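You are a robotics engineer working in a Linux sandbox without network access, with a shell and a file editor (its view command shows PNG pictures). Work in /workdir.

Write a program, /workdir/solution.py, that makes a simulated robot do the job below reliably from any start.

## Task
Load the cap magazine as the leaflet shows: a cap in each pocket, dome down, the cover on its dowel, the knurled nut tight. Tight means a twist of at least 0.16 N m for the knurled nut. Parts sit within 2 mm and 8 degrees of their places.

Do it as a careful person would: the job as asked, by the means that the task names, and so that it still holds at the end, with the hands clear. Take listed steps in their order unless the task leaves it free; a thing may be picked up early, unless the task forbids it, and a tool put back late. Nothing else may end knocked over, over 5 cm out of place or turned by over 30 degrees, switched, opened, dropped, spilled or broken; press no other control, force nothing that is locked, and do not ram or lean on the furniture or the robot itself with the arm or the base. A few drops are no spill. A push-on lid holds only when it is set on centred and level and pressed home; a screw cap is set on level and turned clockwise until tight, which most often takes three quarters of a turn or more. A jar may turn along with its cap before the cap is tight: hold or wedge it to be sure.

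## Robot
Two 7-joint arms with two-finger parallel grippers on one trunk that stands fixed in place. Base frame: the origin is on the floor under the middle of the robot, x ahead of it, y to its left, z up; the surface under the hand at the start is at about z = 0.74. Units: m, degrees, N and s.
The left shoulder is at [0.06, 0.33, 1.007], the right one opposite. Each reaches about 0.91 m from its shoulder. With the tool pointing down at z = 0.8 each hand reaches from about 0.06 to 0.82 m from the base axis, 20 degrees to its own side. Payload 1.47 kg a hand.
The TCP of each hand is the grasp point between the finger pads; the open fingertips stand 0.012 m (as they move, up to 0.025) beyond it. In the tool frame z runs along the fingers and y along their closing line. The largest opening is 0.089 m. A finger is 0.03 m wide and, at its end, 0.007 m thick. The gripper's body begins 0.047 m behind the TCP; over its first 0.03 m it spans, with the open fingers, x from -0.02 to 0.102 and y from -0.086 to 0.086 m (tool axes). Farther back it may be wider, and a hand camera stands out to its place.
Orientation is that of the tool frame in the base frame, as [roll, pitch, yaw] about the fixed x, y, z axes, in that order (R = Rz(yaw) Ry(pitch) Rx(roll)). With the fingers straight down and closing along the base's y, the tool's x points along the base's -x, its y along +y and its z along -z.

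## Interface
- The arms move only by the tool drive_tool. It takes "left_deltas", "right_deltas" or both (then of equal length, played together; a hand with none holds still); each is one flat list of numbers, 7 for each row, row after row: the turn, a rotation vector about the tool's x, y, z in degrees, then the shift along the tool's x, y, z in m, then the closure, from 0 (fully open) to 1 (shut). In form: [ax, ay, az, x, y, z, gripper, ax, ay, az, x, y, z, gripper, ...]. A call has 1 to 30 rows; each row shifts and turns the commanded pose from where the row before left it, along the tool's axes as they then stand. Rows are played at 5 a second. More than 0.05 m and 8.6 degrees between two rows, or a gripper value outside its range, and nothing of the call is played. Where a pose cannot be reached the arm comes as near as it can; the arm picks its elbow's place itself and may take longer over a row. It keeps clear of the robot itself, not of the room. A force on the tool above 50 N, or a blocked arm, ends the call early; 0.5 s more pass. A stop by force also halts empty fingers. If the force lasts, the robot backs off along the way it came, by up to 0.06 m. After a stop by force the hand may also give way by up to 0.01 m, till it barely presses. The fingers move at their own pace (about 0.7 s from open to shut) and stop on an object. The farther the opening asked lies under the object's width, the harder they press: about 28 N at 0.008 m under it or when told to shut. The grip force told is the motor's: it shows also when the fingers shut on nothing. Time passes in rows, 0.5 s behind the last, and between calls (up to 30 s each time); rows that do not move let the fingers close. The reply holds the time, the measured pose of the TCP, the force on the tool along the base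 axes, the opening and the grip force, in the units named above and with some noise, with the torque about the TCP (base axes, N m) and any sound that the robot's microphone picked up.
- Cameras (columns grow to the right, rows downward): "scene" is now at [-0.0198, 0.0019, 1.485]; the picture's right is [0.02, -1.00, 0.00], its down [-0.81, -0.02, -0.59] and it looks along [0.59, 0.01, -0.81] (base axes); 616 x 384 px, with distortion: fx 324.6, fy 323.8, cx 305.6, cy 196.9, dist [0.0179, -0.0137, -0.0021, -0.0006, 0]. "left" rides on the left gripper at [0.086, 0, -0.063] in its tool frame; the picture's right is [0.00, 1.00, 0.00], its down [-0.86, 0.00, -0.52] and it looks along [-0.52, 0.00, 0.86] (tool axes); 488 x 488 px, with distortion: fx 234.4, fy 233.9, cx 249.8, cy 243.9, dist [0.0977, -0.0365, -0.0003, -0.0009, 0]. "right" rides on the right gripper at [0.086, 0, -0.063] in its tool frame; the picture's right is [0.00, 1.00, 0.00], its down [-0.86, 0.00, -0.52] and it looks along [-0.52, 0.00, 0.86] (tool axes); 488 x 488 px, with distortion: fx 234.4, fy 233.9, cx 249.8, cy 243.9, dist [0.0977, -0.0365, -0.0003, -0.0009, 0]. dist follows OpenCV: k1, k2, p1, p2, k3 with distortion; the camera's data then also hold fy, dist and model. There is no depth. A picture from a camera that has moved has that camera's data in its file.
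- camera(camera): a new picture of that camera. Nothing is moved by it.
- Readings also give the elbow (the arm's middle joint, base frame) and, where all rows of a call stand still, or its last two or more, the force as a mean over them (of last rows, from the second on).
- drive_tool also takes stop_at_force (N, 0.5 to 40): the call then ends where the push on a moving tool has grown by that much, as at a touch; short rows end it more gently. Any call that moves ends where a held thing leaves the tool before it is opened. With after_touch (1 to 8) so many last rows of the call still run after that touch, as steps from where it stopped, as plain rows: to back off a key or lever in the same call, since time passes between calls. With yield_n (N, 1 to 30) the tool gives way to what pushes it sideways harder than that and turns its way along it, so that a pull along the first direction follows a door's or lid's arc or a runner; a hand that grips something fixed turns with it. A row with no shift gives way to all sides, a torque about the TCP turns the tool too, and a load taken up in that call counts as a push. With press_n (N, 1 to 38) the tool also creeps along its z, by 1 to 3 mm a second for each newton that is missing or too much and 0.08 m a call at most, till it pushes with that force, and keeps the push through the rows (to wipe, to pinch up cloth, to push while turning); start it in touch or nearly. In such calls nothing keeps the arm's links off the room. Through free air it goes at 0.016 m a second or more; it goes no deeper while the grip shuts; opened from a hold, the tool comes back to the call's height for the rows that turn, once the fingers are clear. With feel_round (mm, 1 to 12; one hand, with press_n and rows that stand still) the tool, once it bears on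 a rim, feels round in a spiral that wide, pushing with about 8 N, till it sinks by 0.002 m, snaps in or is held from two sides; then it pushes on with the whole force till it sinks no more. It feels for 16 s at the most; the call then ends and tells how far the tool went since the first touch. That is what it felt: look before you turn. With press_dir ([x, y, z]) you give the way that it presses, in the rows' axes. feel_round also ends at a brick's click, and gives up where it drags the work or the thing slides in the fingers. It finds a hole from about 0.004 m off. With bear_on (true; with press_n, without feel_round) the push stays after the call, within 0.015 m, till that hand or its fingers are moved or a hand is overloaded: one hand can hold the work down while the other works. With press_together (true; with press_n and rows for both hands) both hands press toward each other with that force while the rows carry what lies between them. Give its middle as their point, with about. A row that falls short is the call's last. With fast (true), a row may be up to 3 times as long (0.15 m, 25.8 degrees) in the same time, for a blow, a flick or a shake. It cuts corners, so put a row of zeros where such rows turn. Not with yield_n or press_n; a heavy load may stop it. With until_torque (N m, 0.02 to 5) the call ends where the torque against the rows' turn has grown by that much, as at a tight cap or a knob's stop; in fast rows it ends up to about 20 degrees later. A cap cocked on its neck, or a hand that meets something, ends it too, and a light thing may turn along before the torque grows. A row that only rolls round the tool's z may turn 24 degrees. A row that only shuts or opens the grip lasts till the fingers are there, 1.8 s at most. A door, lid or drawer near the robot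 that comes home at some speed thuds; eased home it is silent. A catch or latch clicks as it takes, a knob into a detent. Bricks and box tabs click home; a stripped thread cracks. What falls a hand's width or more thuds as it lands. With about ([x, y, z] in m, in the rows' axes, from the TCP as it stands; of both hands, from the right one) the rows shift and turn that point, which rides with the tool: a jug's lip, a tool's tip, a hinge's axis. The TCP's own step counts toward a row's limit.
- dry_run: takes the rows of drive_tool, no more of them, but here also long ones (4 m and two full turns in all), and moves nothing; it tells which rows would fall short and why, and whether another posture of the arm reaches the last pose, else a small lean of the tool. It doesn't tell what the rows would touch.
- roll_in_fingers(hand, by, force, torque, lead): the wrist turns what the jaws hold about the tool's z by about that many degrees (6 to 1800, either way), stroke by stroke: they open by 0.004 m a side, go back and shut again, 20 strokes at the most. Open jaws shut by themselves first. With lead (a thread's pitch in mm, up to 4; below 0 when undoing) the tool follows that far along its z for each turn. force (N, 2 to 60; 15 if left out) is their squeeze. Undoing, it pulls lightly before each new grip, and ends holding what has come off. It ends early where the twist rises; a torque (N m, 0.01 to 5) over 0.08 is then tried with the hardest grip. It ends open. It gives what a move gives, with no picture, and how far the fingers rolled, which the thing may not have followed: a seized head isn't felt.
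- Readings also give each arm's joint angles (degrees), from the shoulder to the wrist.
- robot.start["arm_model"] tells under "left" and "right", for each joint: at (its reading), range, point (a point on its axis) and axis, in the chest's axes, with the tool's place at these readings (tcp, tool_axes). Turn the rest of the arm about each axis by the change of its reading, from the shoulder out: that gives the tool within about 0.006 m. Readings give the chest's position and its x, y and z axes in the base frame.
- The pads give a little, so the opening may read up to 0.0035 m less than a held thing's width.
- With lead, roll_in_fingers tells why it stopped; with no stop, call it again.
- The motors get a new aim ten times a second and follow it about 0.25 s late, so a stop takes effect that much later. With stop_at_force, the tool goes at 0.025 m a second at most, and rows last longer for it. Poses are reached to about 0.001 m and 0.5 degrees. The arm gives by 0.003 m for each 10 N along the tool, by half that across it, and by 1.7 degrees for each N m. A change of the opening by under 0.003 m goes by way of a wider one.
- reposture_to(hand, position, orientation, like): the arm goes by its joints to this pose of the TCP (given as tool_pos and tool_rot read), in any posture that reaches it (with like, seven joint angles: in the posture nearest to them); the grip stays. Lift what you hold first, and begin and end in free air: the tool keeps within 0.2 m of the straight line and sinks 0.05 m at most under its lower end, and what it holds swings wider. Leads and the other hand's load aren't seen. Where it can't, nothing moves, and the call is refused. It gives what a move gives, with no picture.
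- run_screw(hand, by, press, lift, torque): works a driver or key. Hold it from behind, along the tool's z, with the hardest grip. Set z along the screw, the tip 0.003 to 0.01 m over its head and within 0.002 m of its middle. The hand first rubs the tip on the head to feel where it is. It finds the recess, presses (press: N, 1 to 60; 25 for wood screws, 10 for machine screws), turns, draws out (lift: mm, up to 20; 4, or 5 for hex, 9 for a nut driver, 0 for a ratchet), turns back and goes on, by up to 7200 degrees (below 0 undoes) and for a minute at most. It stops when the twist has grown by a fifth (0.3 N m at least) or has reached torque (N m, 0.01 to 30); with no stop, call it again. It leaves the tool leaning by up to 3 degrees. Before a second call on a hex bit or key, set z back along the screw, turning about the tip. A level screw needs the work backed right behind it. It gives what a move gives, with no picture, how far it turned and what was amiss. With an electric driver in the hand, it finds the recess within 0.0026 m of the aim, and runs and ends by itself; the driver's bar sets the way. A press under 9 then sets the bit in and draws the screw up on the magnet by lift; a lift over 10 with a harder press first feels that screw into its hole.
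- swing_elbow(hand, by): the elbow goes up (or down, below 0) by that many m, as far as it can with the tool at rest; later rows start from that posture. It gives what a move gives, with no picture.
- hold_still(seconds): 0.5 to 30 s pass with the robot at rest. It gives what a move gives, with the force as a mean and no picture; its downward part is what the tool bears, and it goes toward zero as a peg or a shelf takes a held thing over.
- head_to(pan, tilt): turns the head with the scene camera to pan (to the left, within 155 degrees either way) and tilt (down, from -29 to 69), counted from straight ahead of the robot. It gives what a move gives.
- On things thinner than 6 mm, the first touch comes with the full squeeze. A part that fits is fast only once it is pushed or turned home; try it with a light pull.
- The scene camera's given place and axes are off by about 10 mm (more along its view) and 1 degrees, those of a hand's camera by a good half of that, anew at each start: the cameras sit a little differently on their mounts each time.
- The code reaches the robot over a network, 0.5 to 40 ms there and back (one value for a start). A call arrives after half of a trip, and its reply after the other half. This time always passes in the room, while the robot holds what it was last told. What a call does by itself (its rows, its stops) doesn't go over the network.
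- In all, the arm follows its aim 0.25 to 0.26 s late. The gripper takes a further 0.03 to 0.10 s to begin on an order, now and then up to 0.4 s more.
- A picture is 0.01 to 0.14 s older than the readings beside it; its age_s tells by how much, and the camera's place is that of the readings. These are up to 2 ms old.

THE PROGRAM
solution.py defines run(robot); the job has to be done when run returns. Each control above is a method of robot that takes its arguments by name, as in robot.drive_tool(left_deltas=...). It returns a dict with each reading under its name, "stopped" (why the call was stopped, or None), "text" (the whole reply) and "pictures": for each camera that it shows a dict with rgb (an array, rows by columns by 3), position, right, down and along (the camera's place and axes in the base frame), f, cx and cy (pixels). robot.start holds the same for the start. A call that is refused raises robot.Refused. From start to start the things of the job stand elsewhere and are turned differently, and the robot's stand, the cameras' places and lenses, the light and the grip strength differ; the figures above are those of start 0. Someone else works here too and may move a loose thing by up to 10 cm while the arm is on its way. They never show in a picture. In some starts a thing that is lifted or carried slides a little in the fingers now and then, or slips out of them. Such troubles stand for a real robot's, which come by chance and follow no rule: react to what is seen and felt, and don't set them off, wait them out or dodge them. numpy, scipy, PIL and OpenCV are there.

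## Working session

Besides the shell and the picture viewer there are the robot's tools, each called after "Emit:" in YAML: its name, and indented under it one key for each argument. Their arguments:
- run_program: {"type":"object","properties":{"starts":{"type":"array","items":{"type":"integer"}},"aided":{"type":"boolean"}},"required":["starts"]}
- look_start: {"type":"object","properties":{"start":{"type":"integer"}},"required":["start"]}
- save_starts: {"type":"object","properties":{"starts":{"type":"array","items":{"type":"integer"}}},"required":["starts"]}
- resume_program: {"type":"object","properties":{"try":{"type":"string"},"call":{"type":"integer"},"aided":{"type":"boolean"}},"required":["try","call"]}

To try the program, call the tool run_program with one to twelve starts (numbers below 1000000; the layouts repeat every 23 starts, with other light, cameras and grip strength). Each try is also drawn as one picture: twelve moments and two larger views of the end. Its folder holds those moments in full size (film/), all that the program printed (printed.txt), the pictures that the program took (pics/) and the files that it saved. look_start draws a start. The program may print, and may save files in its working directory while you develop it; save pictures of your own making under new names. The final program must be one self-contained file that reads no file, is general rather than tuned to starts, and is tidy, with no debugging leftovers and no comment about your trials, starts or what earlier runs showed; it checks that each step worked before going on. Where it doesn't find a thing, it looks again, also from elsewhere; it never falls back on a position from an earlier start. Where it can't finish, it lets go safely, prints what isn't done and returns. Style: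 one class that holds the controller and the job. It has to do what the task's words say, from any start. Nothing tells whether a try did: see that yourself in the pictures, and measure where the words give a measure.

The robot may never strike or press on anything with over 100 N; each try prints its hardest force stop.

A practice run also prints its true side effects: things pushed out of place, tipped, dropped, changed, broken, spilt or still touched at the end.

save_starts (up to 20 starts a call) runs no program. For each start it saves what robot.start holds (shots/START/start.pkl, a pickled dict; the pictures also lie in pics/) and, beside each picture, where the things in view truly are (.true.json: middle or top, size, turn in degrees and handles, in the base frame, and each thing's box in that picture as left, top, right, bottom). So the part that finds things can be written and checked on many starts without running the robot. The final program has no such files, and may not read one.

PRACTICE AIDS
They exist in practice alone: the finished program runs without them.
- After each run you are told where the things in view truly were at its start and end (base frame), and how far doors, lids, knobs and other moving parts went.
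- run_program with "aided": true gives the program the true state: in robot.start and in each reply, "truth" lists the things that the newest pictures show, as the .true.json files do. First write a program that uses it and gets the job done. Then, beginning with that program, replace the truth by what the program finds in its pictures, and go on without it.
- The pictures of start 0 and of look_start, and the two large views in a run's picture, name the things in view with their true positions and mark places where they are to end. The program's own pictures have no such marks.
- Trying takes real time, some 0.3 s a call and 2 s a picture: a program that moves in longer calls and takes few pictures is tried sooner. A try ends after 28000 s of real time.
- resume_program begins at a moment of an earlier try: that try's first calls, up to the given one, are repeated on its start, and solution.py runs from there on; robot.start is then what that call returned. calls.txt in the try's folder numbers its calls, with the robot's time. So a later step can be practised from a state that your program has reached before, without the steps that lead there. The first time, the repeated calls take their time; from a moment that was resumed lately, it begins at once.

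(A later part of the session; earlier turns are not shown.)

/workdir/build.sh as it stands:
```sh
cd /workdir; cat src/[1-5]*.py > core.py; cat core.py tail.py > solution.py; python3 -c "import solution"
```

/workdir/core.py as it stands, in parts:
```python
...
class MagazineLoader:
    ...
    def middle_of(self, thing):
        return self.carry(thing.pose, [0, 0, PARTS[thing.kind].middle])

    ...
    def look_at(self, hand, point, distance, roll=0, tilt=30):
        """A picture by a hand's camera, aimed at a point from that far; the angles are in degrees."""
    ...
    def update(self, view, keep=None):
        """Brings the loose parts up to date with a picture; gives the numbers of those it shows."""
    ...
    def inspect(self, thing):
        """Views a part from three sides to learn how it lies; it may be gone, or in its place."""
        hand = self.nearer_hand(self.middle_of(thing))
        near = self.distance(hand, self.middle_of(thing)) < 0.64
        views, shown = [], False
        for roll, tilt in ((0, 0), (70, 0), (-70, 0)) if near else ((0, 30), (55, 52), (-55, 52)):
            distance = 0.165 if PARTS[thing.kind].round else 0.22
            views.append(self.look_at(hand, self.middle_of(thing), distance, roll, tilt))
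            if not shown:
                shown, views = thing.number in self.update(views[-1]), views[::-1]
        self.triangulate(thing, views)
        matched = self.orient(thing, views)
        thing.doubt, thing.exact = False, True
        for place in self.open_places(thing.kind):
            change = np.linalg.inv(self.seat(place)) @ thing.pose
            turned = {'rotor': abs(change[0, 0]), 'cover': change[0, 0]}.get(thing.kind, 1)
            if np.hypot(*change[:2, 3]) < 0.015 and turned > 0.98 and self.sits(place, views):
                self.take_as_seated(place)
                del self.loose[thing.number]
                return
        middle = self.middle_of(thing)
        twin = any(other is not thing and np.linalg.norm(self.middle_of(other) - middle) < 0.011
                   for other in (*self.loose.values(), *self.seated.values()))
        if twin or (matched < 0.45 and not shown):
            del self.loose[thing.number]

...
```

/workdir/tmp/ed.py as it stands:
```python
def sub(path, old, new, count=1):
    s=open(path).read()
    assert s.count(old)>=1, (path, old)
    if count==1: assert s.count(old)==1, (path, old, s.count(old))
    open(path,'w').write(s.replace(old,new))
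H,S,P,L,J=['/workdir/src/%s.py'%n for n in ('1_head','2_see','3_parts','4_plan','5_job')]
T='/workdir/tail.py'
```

```bash
cd /workdir; python3 - <<'EOF'
import sys; sys.path.insert(0,'tmp')
from ed import *
sub(P,'''            views.append(self.look_at(hand, self.middle_of(thing), distance, roll, tilt))
            if not shown:
                shown, views = thing.number in self.update(views[-1]), views[::-1]
''','''            view = self.look_at(hand, self.middle_of(thing), distance, roll, tilt)
            views.insert(len(views) if shown else 0, view)
            shown = shown or thing.number in self.update(view)
''')
EOF
sh build.sh; awk 'length>120' core.py; grep -n "^DROPS" solution.py
```

```text
1485:DROPS = {}      # development: how many carries of each kind are let fall on purpose
```

Emit:
run_program:
  starts: [17,18,19,20,21,22,101,202,303,404]
  aided: false

```text
start 17: the program ran to its end; ended at 624 s after 343 calls; force stops 0; side effects: none; picture: runs/021_start17/film.png
truly, at the start (base frame, m): blue rotor middle [0.53, 0.3, 0.755], turned -50.0 degrees; clear cover middle [0.501, 0.478, 0.748], turned -52.0 degrees; domed copper cap middle [0.7, 0.094, 0.751], turned -138.0 degrees; domed copper cap middle [0.417, -0.004, 0.751], turned -44.0 degrees; domed copper cap middle [0.443, -0.215, 0.751], turned 117.0 degrees; domed copper cap middle [0.344, -0.042, 0.751], turned 110.0 degrees; domed copper cap middle [0.673, -0.089, 0.751], turned 34.0 degrees; domed copper cap middle [0.707, -0.2, 0.751], turned -156.0 degrees; domed copper cap middle [0.695, -0.021, 0.751], turned 115.0 degrees; domed copper cap middle [0.659, -0.168, 0.751], turned 152.0 degrees; knurled nut middle [0.752, 0.032, 0.749],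 turned -125.0 degrees
truly, at the end (base frame, m): blue rotor middle [0.575, 0.05, 0.789], turned -90.0 degrees; clear cover middle [0.585, 0.05, 0.812], turned -90.0 degrees; domed copper cap middle [0.59, 0.086, 0.785], turned -158.0 degrees; domed copper cap middle [0.56, 0.014, 0.786], turned -100.0 degrees; domed copper cap middle [0.539, 0.035, 0.786], turned -153.0 degrees; domed copper cap middle [0.56, 0.086, 0.785], turned 101.0 degrees; domed copper cap middle [0.611, 0.035, 0.785], turned 73.0 degrees; domed copper cap middle [0.611, 0.065, 0.785], turned -53.0 degrees; domed copper cap middle [0.59, 0.014, 0.785], turned 147.0 degrees; domed copper cap middle [0.539, 0.065, 0.785], turned -168.0 degrees; knurled nut middle [0.575, 0.05, 0.829], turned -176.0 degrees
real 746 pics 74

start 18: the program ran to its end; ended at 592 s after 333 calls; force stops 0; side effects: none; picture: runs/021_start18/film.png
truly, at the start (base frame, m): blue rotor middle [0.409, 0.009, 0.755], turned 129.0 degrees; clear cover middle [0.541, 0.448, 0.748], turned 40.0 degrees; domed copper cap middle [0.397, -0.193, 0.751], turned 157.0 degrees; domed copper cap middle [0.675, 0.063, 0.751], turned 133.0 degrees; domed copper cap middle [0.4, -0.091, 0.751], turned -2.0 degrees; domed copper cap middle [0.695, -0.23, 0.751], turned -162.0 degrees; domed copper cap middle [0.567, 0.241, 0.751], turned 145.0 degrees; domed copper cap middle [0.625, 0.202, 0.751], turned 49.0 degrees; domed copper cap middle [0.546, -0.051, 0.751], turned 74.0 degrees; domed copper cap middle [0.671, -0.161, 0.751], turned -4.0 degrees; knurled nut middle [0.518, 0.257, 0.749], turned 169.0 degrees
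truly, at the end (base frame, m): blue rotor middle [0.575, 0.05, 0.789], turned 90.0 degrees; clear cover middle [0.585, 0.05, 0.812], turned -90.0 degrees; domed copper cap middle [0.539, 0.035, 0.786], turned -118.0 degrees; domed copper cap middle [0.59, 0.014, 0.785], turned 146.0 degrees; domed copper cap middle [0.56, 0.014, 0.785], turned -45.0 degrees; domed copper cap middle [0.611, 0.065, 0.785], turned 106.0 degrees; domed copper cap middle [0.59, 0.086, 0.785], turned 44.0 degrees; domed copper cap middle [0.56, 0.086, 0.785], turned 11.0 degrees; domed copper cap middle [0.611, 0.035, 0.785], turned 100.0 degrees; knurled nut middle [0.575, 0.05, 0.829], turned 156.0 degrees
real 704 pics 75

start 19: the program ran to its end; ended at 652 s after 338 calls; force stops 0; side effects: none; picture: runs/021_start19/film.png
truly, at the start (base frame, m): blue rotor middle [0.518, 0.235, 0.755], turned -165.0 degrees; clear cover middle [0.52, 0.426, 0.748], turned -109.0 degrees; domed copper cap middle [0.74, 0.04, 0.751], turned -75.0 degrees; domed copper cap middle [0.64, -0.092, 0.751], turned 177.0 degrees; domed copper cap middle [0.465, -0.108, 0.751], turned 79.0 degrees; domed copper cap middle [0.538, -0.06, 0.751], turned 52.0 degrees; domed copper cap middle [0.443, 0.033, 0.751], turned -21.0 degrees; domed copper cap middle [0.396, 0.062, 0.751], turned -96.0 degrees; domed copper cap middle [0.634, -0.143, 0.751], turned 58.0 degrees; domed copper cap middle [0.732, -0.101, 0.751], turned -49.0 degrees; knurled nut middle [0.692, -0.008, 0.749], turned -115.0 degrees
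truly, at the end (base frame, m): blue rotor middle [0.575, 0.05, 0.789], turned 90.0 degrees; clear cover middle [0.586, 0.051, 0.812], turned -90.0 degrees; domed copper cap middle [0.59, 0.086, 0.785], turned -69.0 degrees; domed copper cap middle [0.611, 0.035, 0.785], turned -127.0 degrees; domed copper cap middle [0.611, 0.065, 0.785], turned 79.0 degrees; domed copper cap middle [0.56, 0.014, 0.786], turned -11.0 degrees; domed copper cap middle [0.539, 0.035, 0.786], turned -104.0 degrees; domed copper cap middle [0.539, 0.065, 0.786], turned 113.0 degrees; domed copper cap middle [0.59, 0.014, 0.785], turned -35.0 degrees; knurled nut middle [0.575, 0.05, 0.829], turned -127.0 degrees
real 748 pics 71

start 20: the program ran to its end; ended at 635 s after 348 calls; force stops 0; side effects: none; picture: runs/021_start20/film.png
truly, at the start (base frame, m): blue rotor middle [0.638, 0.138, 0.755], turned 86.0 degrees; clear cover middle [0.635, 0.328, 0.748], turned 61.0 degrees; domed copper cap middle [0.366, -0.204, 0.751], turned -73.0 degrees; domed copper cap middle [0.638, -0.165, 0.751], turned 98.0 degrees; domed copper cap middle [0.707, -0.206, 0.751], turned 130.0 degrees; domed copper cap middle [0.444, -0.03, 0.751], turned 108.0 degrees; domed copper cap middle [0.77, -0.05, 0.751], turned 169.0 degrees; domed copper cap middle [0.628, -0.398, 0.751], turned 110.0 degrees; domed copper cap middle [0.469, -0.078, 0.751], turned 18.0 degrees; domed copper cap middle [0.369, -0.084, 0.751], turned 41.0 degrees; knurled nut middle [0.724, -0.05, 0.749], turned -83.0 degrees
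truly, at the end (base frame, m): blue rotor middle [0.575, -0.05, 0.789], turned 90.0 degrees; clear cover middle [0.586, -0.049, 0.812], turned -90.0 degrees; domed copper cap middle [0.56, -0.086, 0.785], turned -101.0 degrees; domed copper cap middle [0.611, -0.064, 0.785], turned 161.0 degrees; domed copper cap middle [0.59, -0.086, 0.785], turned 136.0 degrees; domed copper cap middle [0.56, -0.014, 0.786], turned 99.0 degrees; domed copper cap middle [0.59, -0.014, 0.785], turned 123.0 degrees; domed copper cap middle [0.539, -0.065, 0.785], turned -122.0 degrees; domed copper cap middle [0.611, -0.035, 0.785], turned 147.0 degrees; domed copper cap middle [0.539, -0.035, 0.785], turned 51.0 degrees; knurled nut middle [0.575, -0.05, 0.829], turned -90.0 degrees
real 767 pics 77

start 21: the program ran to its end; ended at 405 s after 289 calls; force stops 0; side effects: none; picture: runs/021_start21/film.png
truly, at the start (base frame, m): blue rotor middle [0.482, 0.192, 0.755], turned -75.0 degrees; clear cover middle [0.693, 0.358, 0.748], turned -53.0 degrees; domed copper cap middle [0.696, -0.325, 0.751], turned -117.0 degrees; domed copper cap middle [0.44, -0.223, 0.751], turned -2.0 degrees; domed copper cap middle [0.58, -0.489, 0.751], turned 154.0 degrees; domed copper cap middle [0.758, -0.305, 0.751], turned -120.0 degrees; domed copper cap middle [0.453, 0.096, 0.751], turned -175.0 degrees; domed copper cap middle [0.754, -0.427, 0.751], turned 136.0 degrees; domed copper cap middle [0.7, -0.217, 0.751], turned -110.0 degrees; domed copper cap middle [0.614, -0.211, 0.751], turned -49.0 degrees; knurled nut middle [0.453, -0.1, 0.749], turned -9.0 degrees
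truly, at the end (base frame, m): blue rotor middle [0.575, -0.1, 0.789], turned -90.0 degrees; clear cover middle [0.693, 0.358, 0.748], turned -53.0 degrees; domed copper cap middle [0.611, -0.115, 0.786], turned -56.0 degrees; domed copper cap middle [0.56, -0.064, 0.785], turned 17.0 degrees; domed copper cap middle [0.56, -0.136, 0.785], turned 153.0 degrees; domed copper cap middle [0.758, -0.305, 0.751], turned -120.0 degrees; domed copper cap middle [0.611, -0.085, 0.785], turned 79.0 degrees; domed copper cap middle [0.539, -0.085, 0.785], turned -151.0 degrees; domed copper cap middle [0.59, -0.136, 0.785], turned -174.0 degrees; domed copper cap middle [0.59, -0.064, 0.785], turned -148.0 degrees; knurled nut middle [0.453, -0.1, 0.749], turned -9.0 degrees
Not done (no cap was found): 1 cap, 1 cover, 1 nut
real 502 pics 69

start 22: the program ran to its end; ended at 851 s after 448 calls; force stops 0; side effects: none; picture: runs/021_start22/film.png
truly, at the start (base frame, m): blue rotor middle [0.437, -0.033, 0.755], turned 165.0 degrees; clear cover middle [0.49, 0.325, 0.748], turned -93.0 degrees; domed copper cap middle [0.71, -0.128, 0.751], turned -169.0 degrees; domed copper cap middle [0.754, -0.191, 0.751], turned -137.0 degrees; domed copper cap middle [0.712, -0.001, 0.751], turned 5.0 degrees; domed copper cap middle [0.717, -0.333, 0.751], turned 73.0 degrees; domed copper cap middle [0.712, -0.253, 0.751], turned 148.0 degrees; domed copper cap middle [0.635, -0.169, 0.751], turned -71.0 degrees; domed copper cap middle [0.385, -0.28, 0.751], turned 150.0 degrees; domed copper cap middle [0.455, -0.386, 0.751], turned 78.0 degrees; knurled nut middle [0.761, -0.024, 0.749], turned -22.0 degrees
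truly, at the end (base frame, m): blue rotor middle [0.575, -0.05, 0.789], turned 91.0 degrees; clear cover middle [0.585, -0.05, 0.812], turned -89.0 degrees; domed copper cap middle [0.611, -0.065, 0.785], turned -127.0 degrees; domed copper cap middle [0.59, -0.086, 0.785], turned -142.0 degrees; domed copper cap middle [0.59, -0.014, 0.785], turned -15.0 degrees; domed copper cap middle [0.539, -0.035, 0.785], turned 131.0 degrees; domed copper cap middle [0.539, -0.065, 0.785], turned 169.0 degrees; domed copper cap middle [0.611, -0.035, 0.785], turned 38.0 degrees; domed copper cap middle [0.56, -0.086, 0.785], turned 82.0 degrees; knurled nut middle [0.575, -0.05, 0.829], turned -31.0 degrees
real 940 pics 99

start 101: the program ran to its end; ended at 582 s after 310 calls; force stops 0; side effects: none; picture: runs/021_start101/film.png
truly, at the start (base frame, m): blue rotor middle [0.516, 0.122, 0.755], turned -14.0 degrees; clear cover middle [0.509, 0.286, 0.748], turned 81.0 degrees; domed copper cap middle [0.671, 0.089, 0.751], turned -161.0 degrees; domed copper cap middle [0.747, -0.115, 0.751], turned -167.0 degrees; domed copper cap middle [0.415, -0.293, 0.751], turned -101.0 degrees; domed copper cap middle [0.453, -0.078, 0.751], turned 22.0 degrees; domed copper cap middle [0.492, -0.252, 0.751], turned -28.0 degrees; domed copper cap middle [0.775, -0.23, 0.751], turned 148.0 degrees; domed copper cap middle [0.728, -0.253, 0.751], turned 82.0 degrees; domed copper cap middle [0.464, -0.141, 0.751], turned 165.0 degrees; knurled nut middle [0.491, 0.007, 0.749], turned 140.0 degrees
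truly, at the end (base frame, m): blue rotor middle [0.625, -0.05, 0.789], turned -90.0 degrees; clear cover middle [0.635, -0.05, 0.812], turned -91.0 degrees; domed copper cap middle [0.64, -0.014, 0.785], turned -171.0 degrees; domed copper cap middle [0.64, -0.086, 0.785], turned -144.0 degrees; domed copper cap middle [0.589, -0.065, 0.785], turned -1.0 degrees; domed copper cap middle [0.589, -0.035, 0.786], turned 47.0 degrees; domed copper cap middle [0.61, -0.014, 0.786], turned -12.0 degrees; domed copper cap middle [0.661, -0.035, 0.785], turned -130.0 degrees; domed copper cap middle [0.661, -0.065, 0.785], turned 99.0 degrees; domed copper cap middle [0.61, -0.086, 0.786], turned 123.0 degrees; knurled nut middle [0.625, -0.05, 0.829], turned 121.0 degrees
real 674 pics 69

start 202: the program ran to its end; ended at 737 s after 394 calls; force stops 0; side effects: none; picture: runs/021_start202/film.png
truly, at the start (base frame, m): blue rotor middle [0.409, 0.009, 0.755], turned 129.0 degrees; clear cover middle [0.541, 0.448, 0.748], turned 40.0 degrees; domed copper cap middle [0.397, -0.193, 0.751], turned 157.0 degrees; domed copper cap middle [0.675, 0.063, 0.751], turned 133.0 degrees; domed copper cap middle [0.4, -0.091, 0.751], turned -2.0 degrees; domed copper cap middle [0.695, -0.23, 0.751], turned -162.0 degrees; domed copper cap middle [0.567, 0.241, 0.751], turned 145.0 degrees; domed copper cap middle [0.625, 0.202, 0.751], turned 49.0 degrees; domed copper cap middle [0.546, -0.051, 0.751], turned 74.0 degrees; domed copper cap middle [0.671, -0.161, 0.751], turned -4.0 degrees; knurled nut middle [0.518, 0.257, 0.749], turned 169.0 degrees
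truly, at the end (base frame, m): blue rotor middle [0.575, 0.05, 0.789], turned 90.0 degrees; clear cover middle [0.585, 0.05, 0.812], turned -90.0 degrees; domed copper cap middle [0.539, 0.065, 0.786], turned 122.0 degrees; domed copper cap middle [0.59, 0.014, 0.785], turned 147.0 degrees; domed copper cap middle [0.56, 0.014, 0.786], turned 12.0 degrees; domed copper cap middle [0.611, 0.065, 0.785], turned -52.0 degrees; domed copper cap middle [0.59, 0.086, 0.785], turned 43.0 degrees; domed copper cap middle [0.539, 0.035, 0.785], turned 115.0 degrees; domed copper cap middle [0.611, 0.035, 0.786], turned 101.0 degrees; knurled nut middle [0.575, 0.05, 0.829], turned 153.0 degrees
real 833 pics 94

start 303: the program ran to its end; ended at 599 s after 337 calls; force stops 0; side effects: none; picture: runs/021_start303/film.png
truly, at the start (base frame, m): blue rotor middle [0.566, 0.213, 0.755], turned -77.0 degrees; clear cover middle [0.692, 0.388, 0.748], turned 144.0 degrees; domed copper cap middle [0.45, 0.136, 0.751], turned -119.0 degrees; domed copper cap middle [0.647, -0.276, 0.751], turned 98.0 degrees; domed copper cap middle [0.379, -0.165, 0.751], turned 9.0 degrees; domed copper cap middle [0.457, 0.017, 0.751], turned 95.0 degrees; domed copper cap middle [0.714, -0.061, 0.751], turned -20.0 degrees; domed copper cap middle [0.524, -0.384, 0.751], turned -10.0 degrees; domed copper cap middle [0.704, -0.012, 0.751], turned 83.0 degrees; domed copper cap middle [0.676, -0.332, 0.751], turned 167.0 degrees; knurled nut middle [0.667, -0.151, 0.749], turned 67.0 degrees
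truly, at the end (base frame, m): blue rotor middle [0.575, 0.05, 0.789], turned -90.0 degrees; clear cover middle [0.585, 0.05, 0.812], turned -90.0 degrees; domed copper cap middle [0.539, 0.036, 0.785], turned -60.0 degrees; domed copper cap middle [0.611, 0.065, 0.786], turned -145.0 degrees; domed copper cap middle [0.56, 0.086, 0.785], turned 15.0 degrees; domed copper cap middle [0.611, 0.036, 0.785], turned 103.0 degrees; domed copper cap middle [0.59, 0.014, 0.785], turned -6.0 degrees; domed copper cap middle [0.56, 0.014, 0.785], turned -27.0 degrees; domed copper cap middle [0.59, 0.086, 0.786], turned 111.0 degrees; domed copper cap middle [0.539, 0.065, 0.785], turned -137.0 degrees; knurled nut middle [0.575, 0.05, 0.829], turned 83.0 degrees
real 697 pics 69

start 404: the program ran to its end; ended at 557 s after 316 calls; force stops 0; side effects: none; picture: runs/021_start404/film.png
truly, at the start (base frame, m): blue rotor middle [0.605, 0.319, 0.755], turned 78.0 degrees; clear cover middle [0.773, 0.388, 0.748], turned -10.0 degrees; domed copper cap middle [0.673, -0.156, 0.751], turned 58.0 degrees; domed copper cap middle [0.704, -0.024, 0.751], turned -6.0 degrees; domed copper cap middle [0.724, -0.148, 0.751], turned -106.0 degrees; domed copper cap middle [0.512, -0.037, 0.751], turned 52.0 degrees; domed copper cap middle [0.7, -0.108, 0.751], turned 86.0 degrees; domed copper cap middle [0.542, 0.209, 0.751], turned -32.0 degrees; domed copper cap middle [0.467, 0.14, 0.751], turned -150.0 degrees; domed copper cap middle [0.745, 0.047, 0.751], turned 47.0 degrees; knurled nut middle [0.737, 0.212, 0.749], turned -155.0 degrees
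truly, at the end (base frame, m): blue rotor middle [0.625, 0.1, 0.789], turned 90.0 degrees; clear cover middle [0.636, 0.1, 0.812], turned -90.0 degrees; domed copper cap middle [0.61, 0.064, 0.785], turned 46.0 degrees; domed copper cap middle [0.661, 0.085, 0.785], turned -102.0 degrees; domed copper cap middle [0.589, 0.115, 0.785], turned -64.0 degrees; domed copper cap middle [0.661, 0.115, 0.785], turned 78.0 degrees; domed copper cap middle [0.64, 0.064, 0.785], turned 28.0 degrees; domed copper cap middle [0.589, 0.085, 0.785], turned -177.0 degrees; domed copper cap middle [0.64, 0.136, 0.785], turned 39.0 degrees; knurled nut middle [0.625, 0.1, 0.829], turned 151.0 degrees
real 637 pics 69
```

```bash
cd /workdir; ls; ls runs | tail -30; wc -l src/*.py core.py; cat tmp/n.sh; cat runs/021_start21/printed.txt | tail -30
```

```text
build.sh
core.py
pics
runs
shots
solution.py
src
start0
tail.py
tmp
018_start10
018_start14
018_start15
018_start2
018_start4
018_start5
018_start7
018_start8
019_start0
019_start12
019_start14
019_start3
019_start4
019_start9
020_start0
020_start12
020_start14
020_start4
020_start6
020_start9
021_start101
021_start17
021_start18
021_start19
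021_start20
021_start202
021_start21
021_start22
021_start303
021_start404
   411 src/1_head.py
   322 src/2_see.py
   295 src/3_parts.py
   178 src/4_plan.py
   273 src/5_job.py
  1479 core.py
  2958 total
grep -v " hold \| put_in \|  sits [0-9rcn]\|calib\|things \|tray \|roll_in_fingers  \| measure .* \(0\.[6-9]\|1\.0\)[0-9]*$\| plan .*lean 0 to 0.*-> [0-9] " /workdir/runs/$1/notes.txt | sed 's/pockets.*CHANGED.*/& !!/; /!!$/!s/pockets .*/pockets/; s/; the commanded pose.*{/ {/; s/ at \[[^]]*\] span/ span/' | cut -c1-${2:-170}
Not done (no cap was found): 1 cap, 1 cover, 1 nut
real 502 pics 69
```

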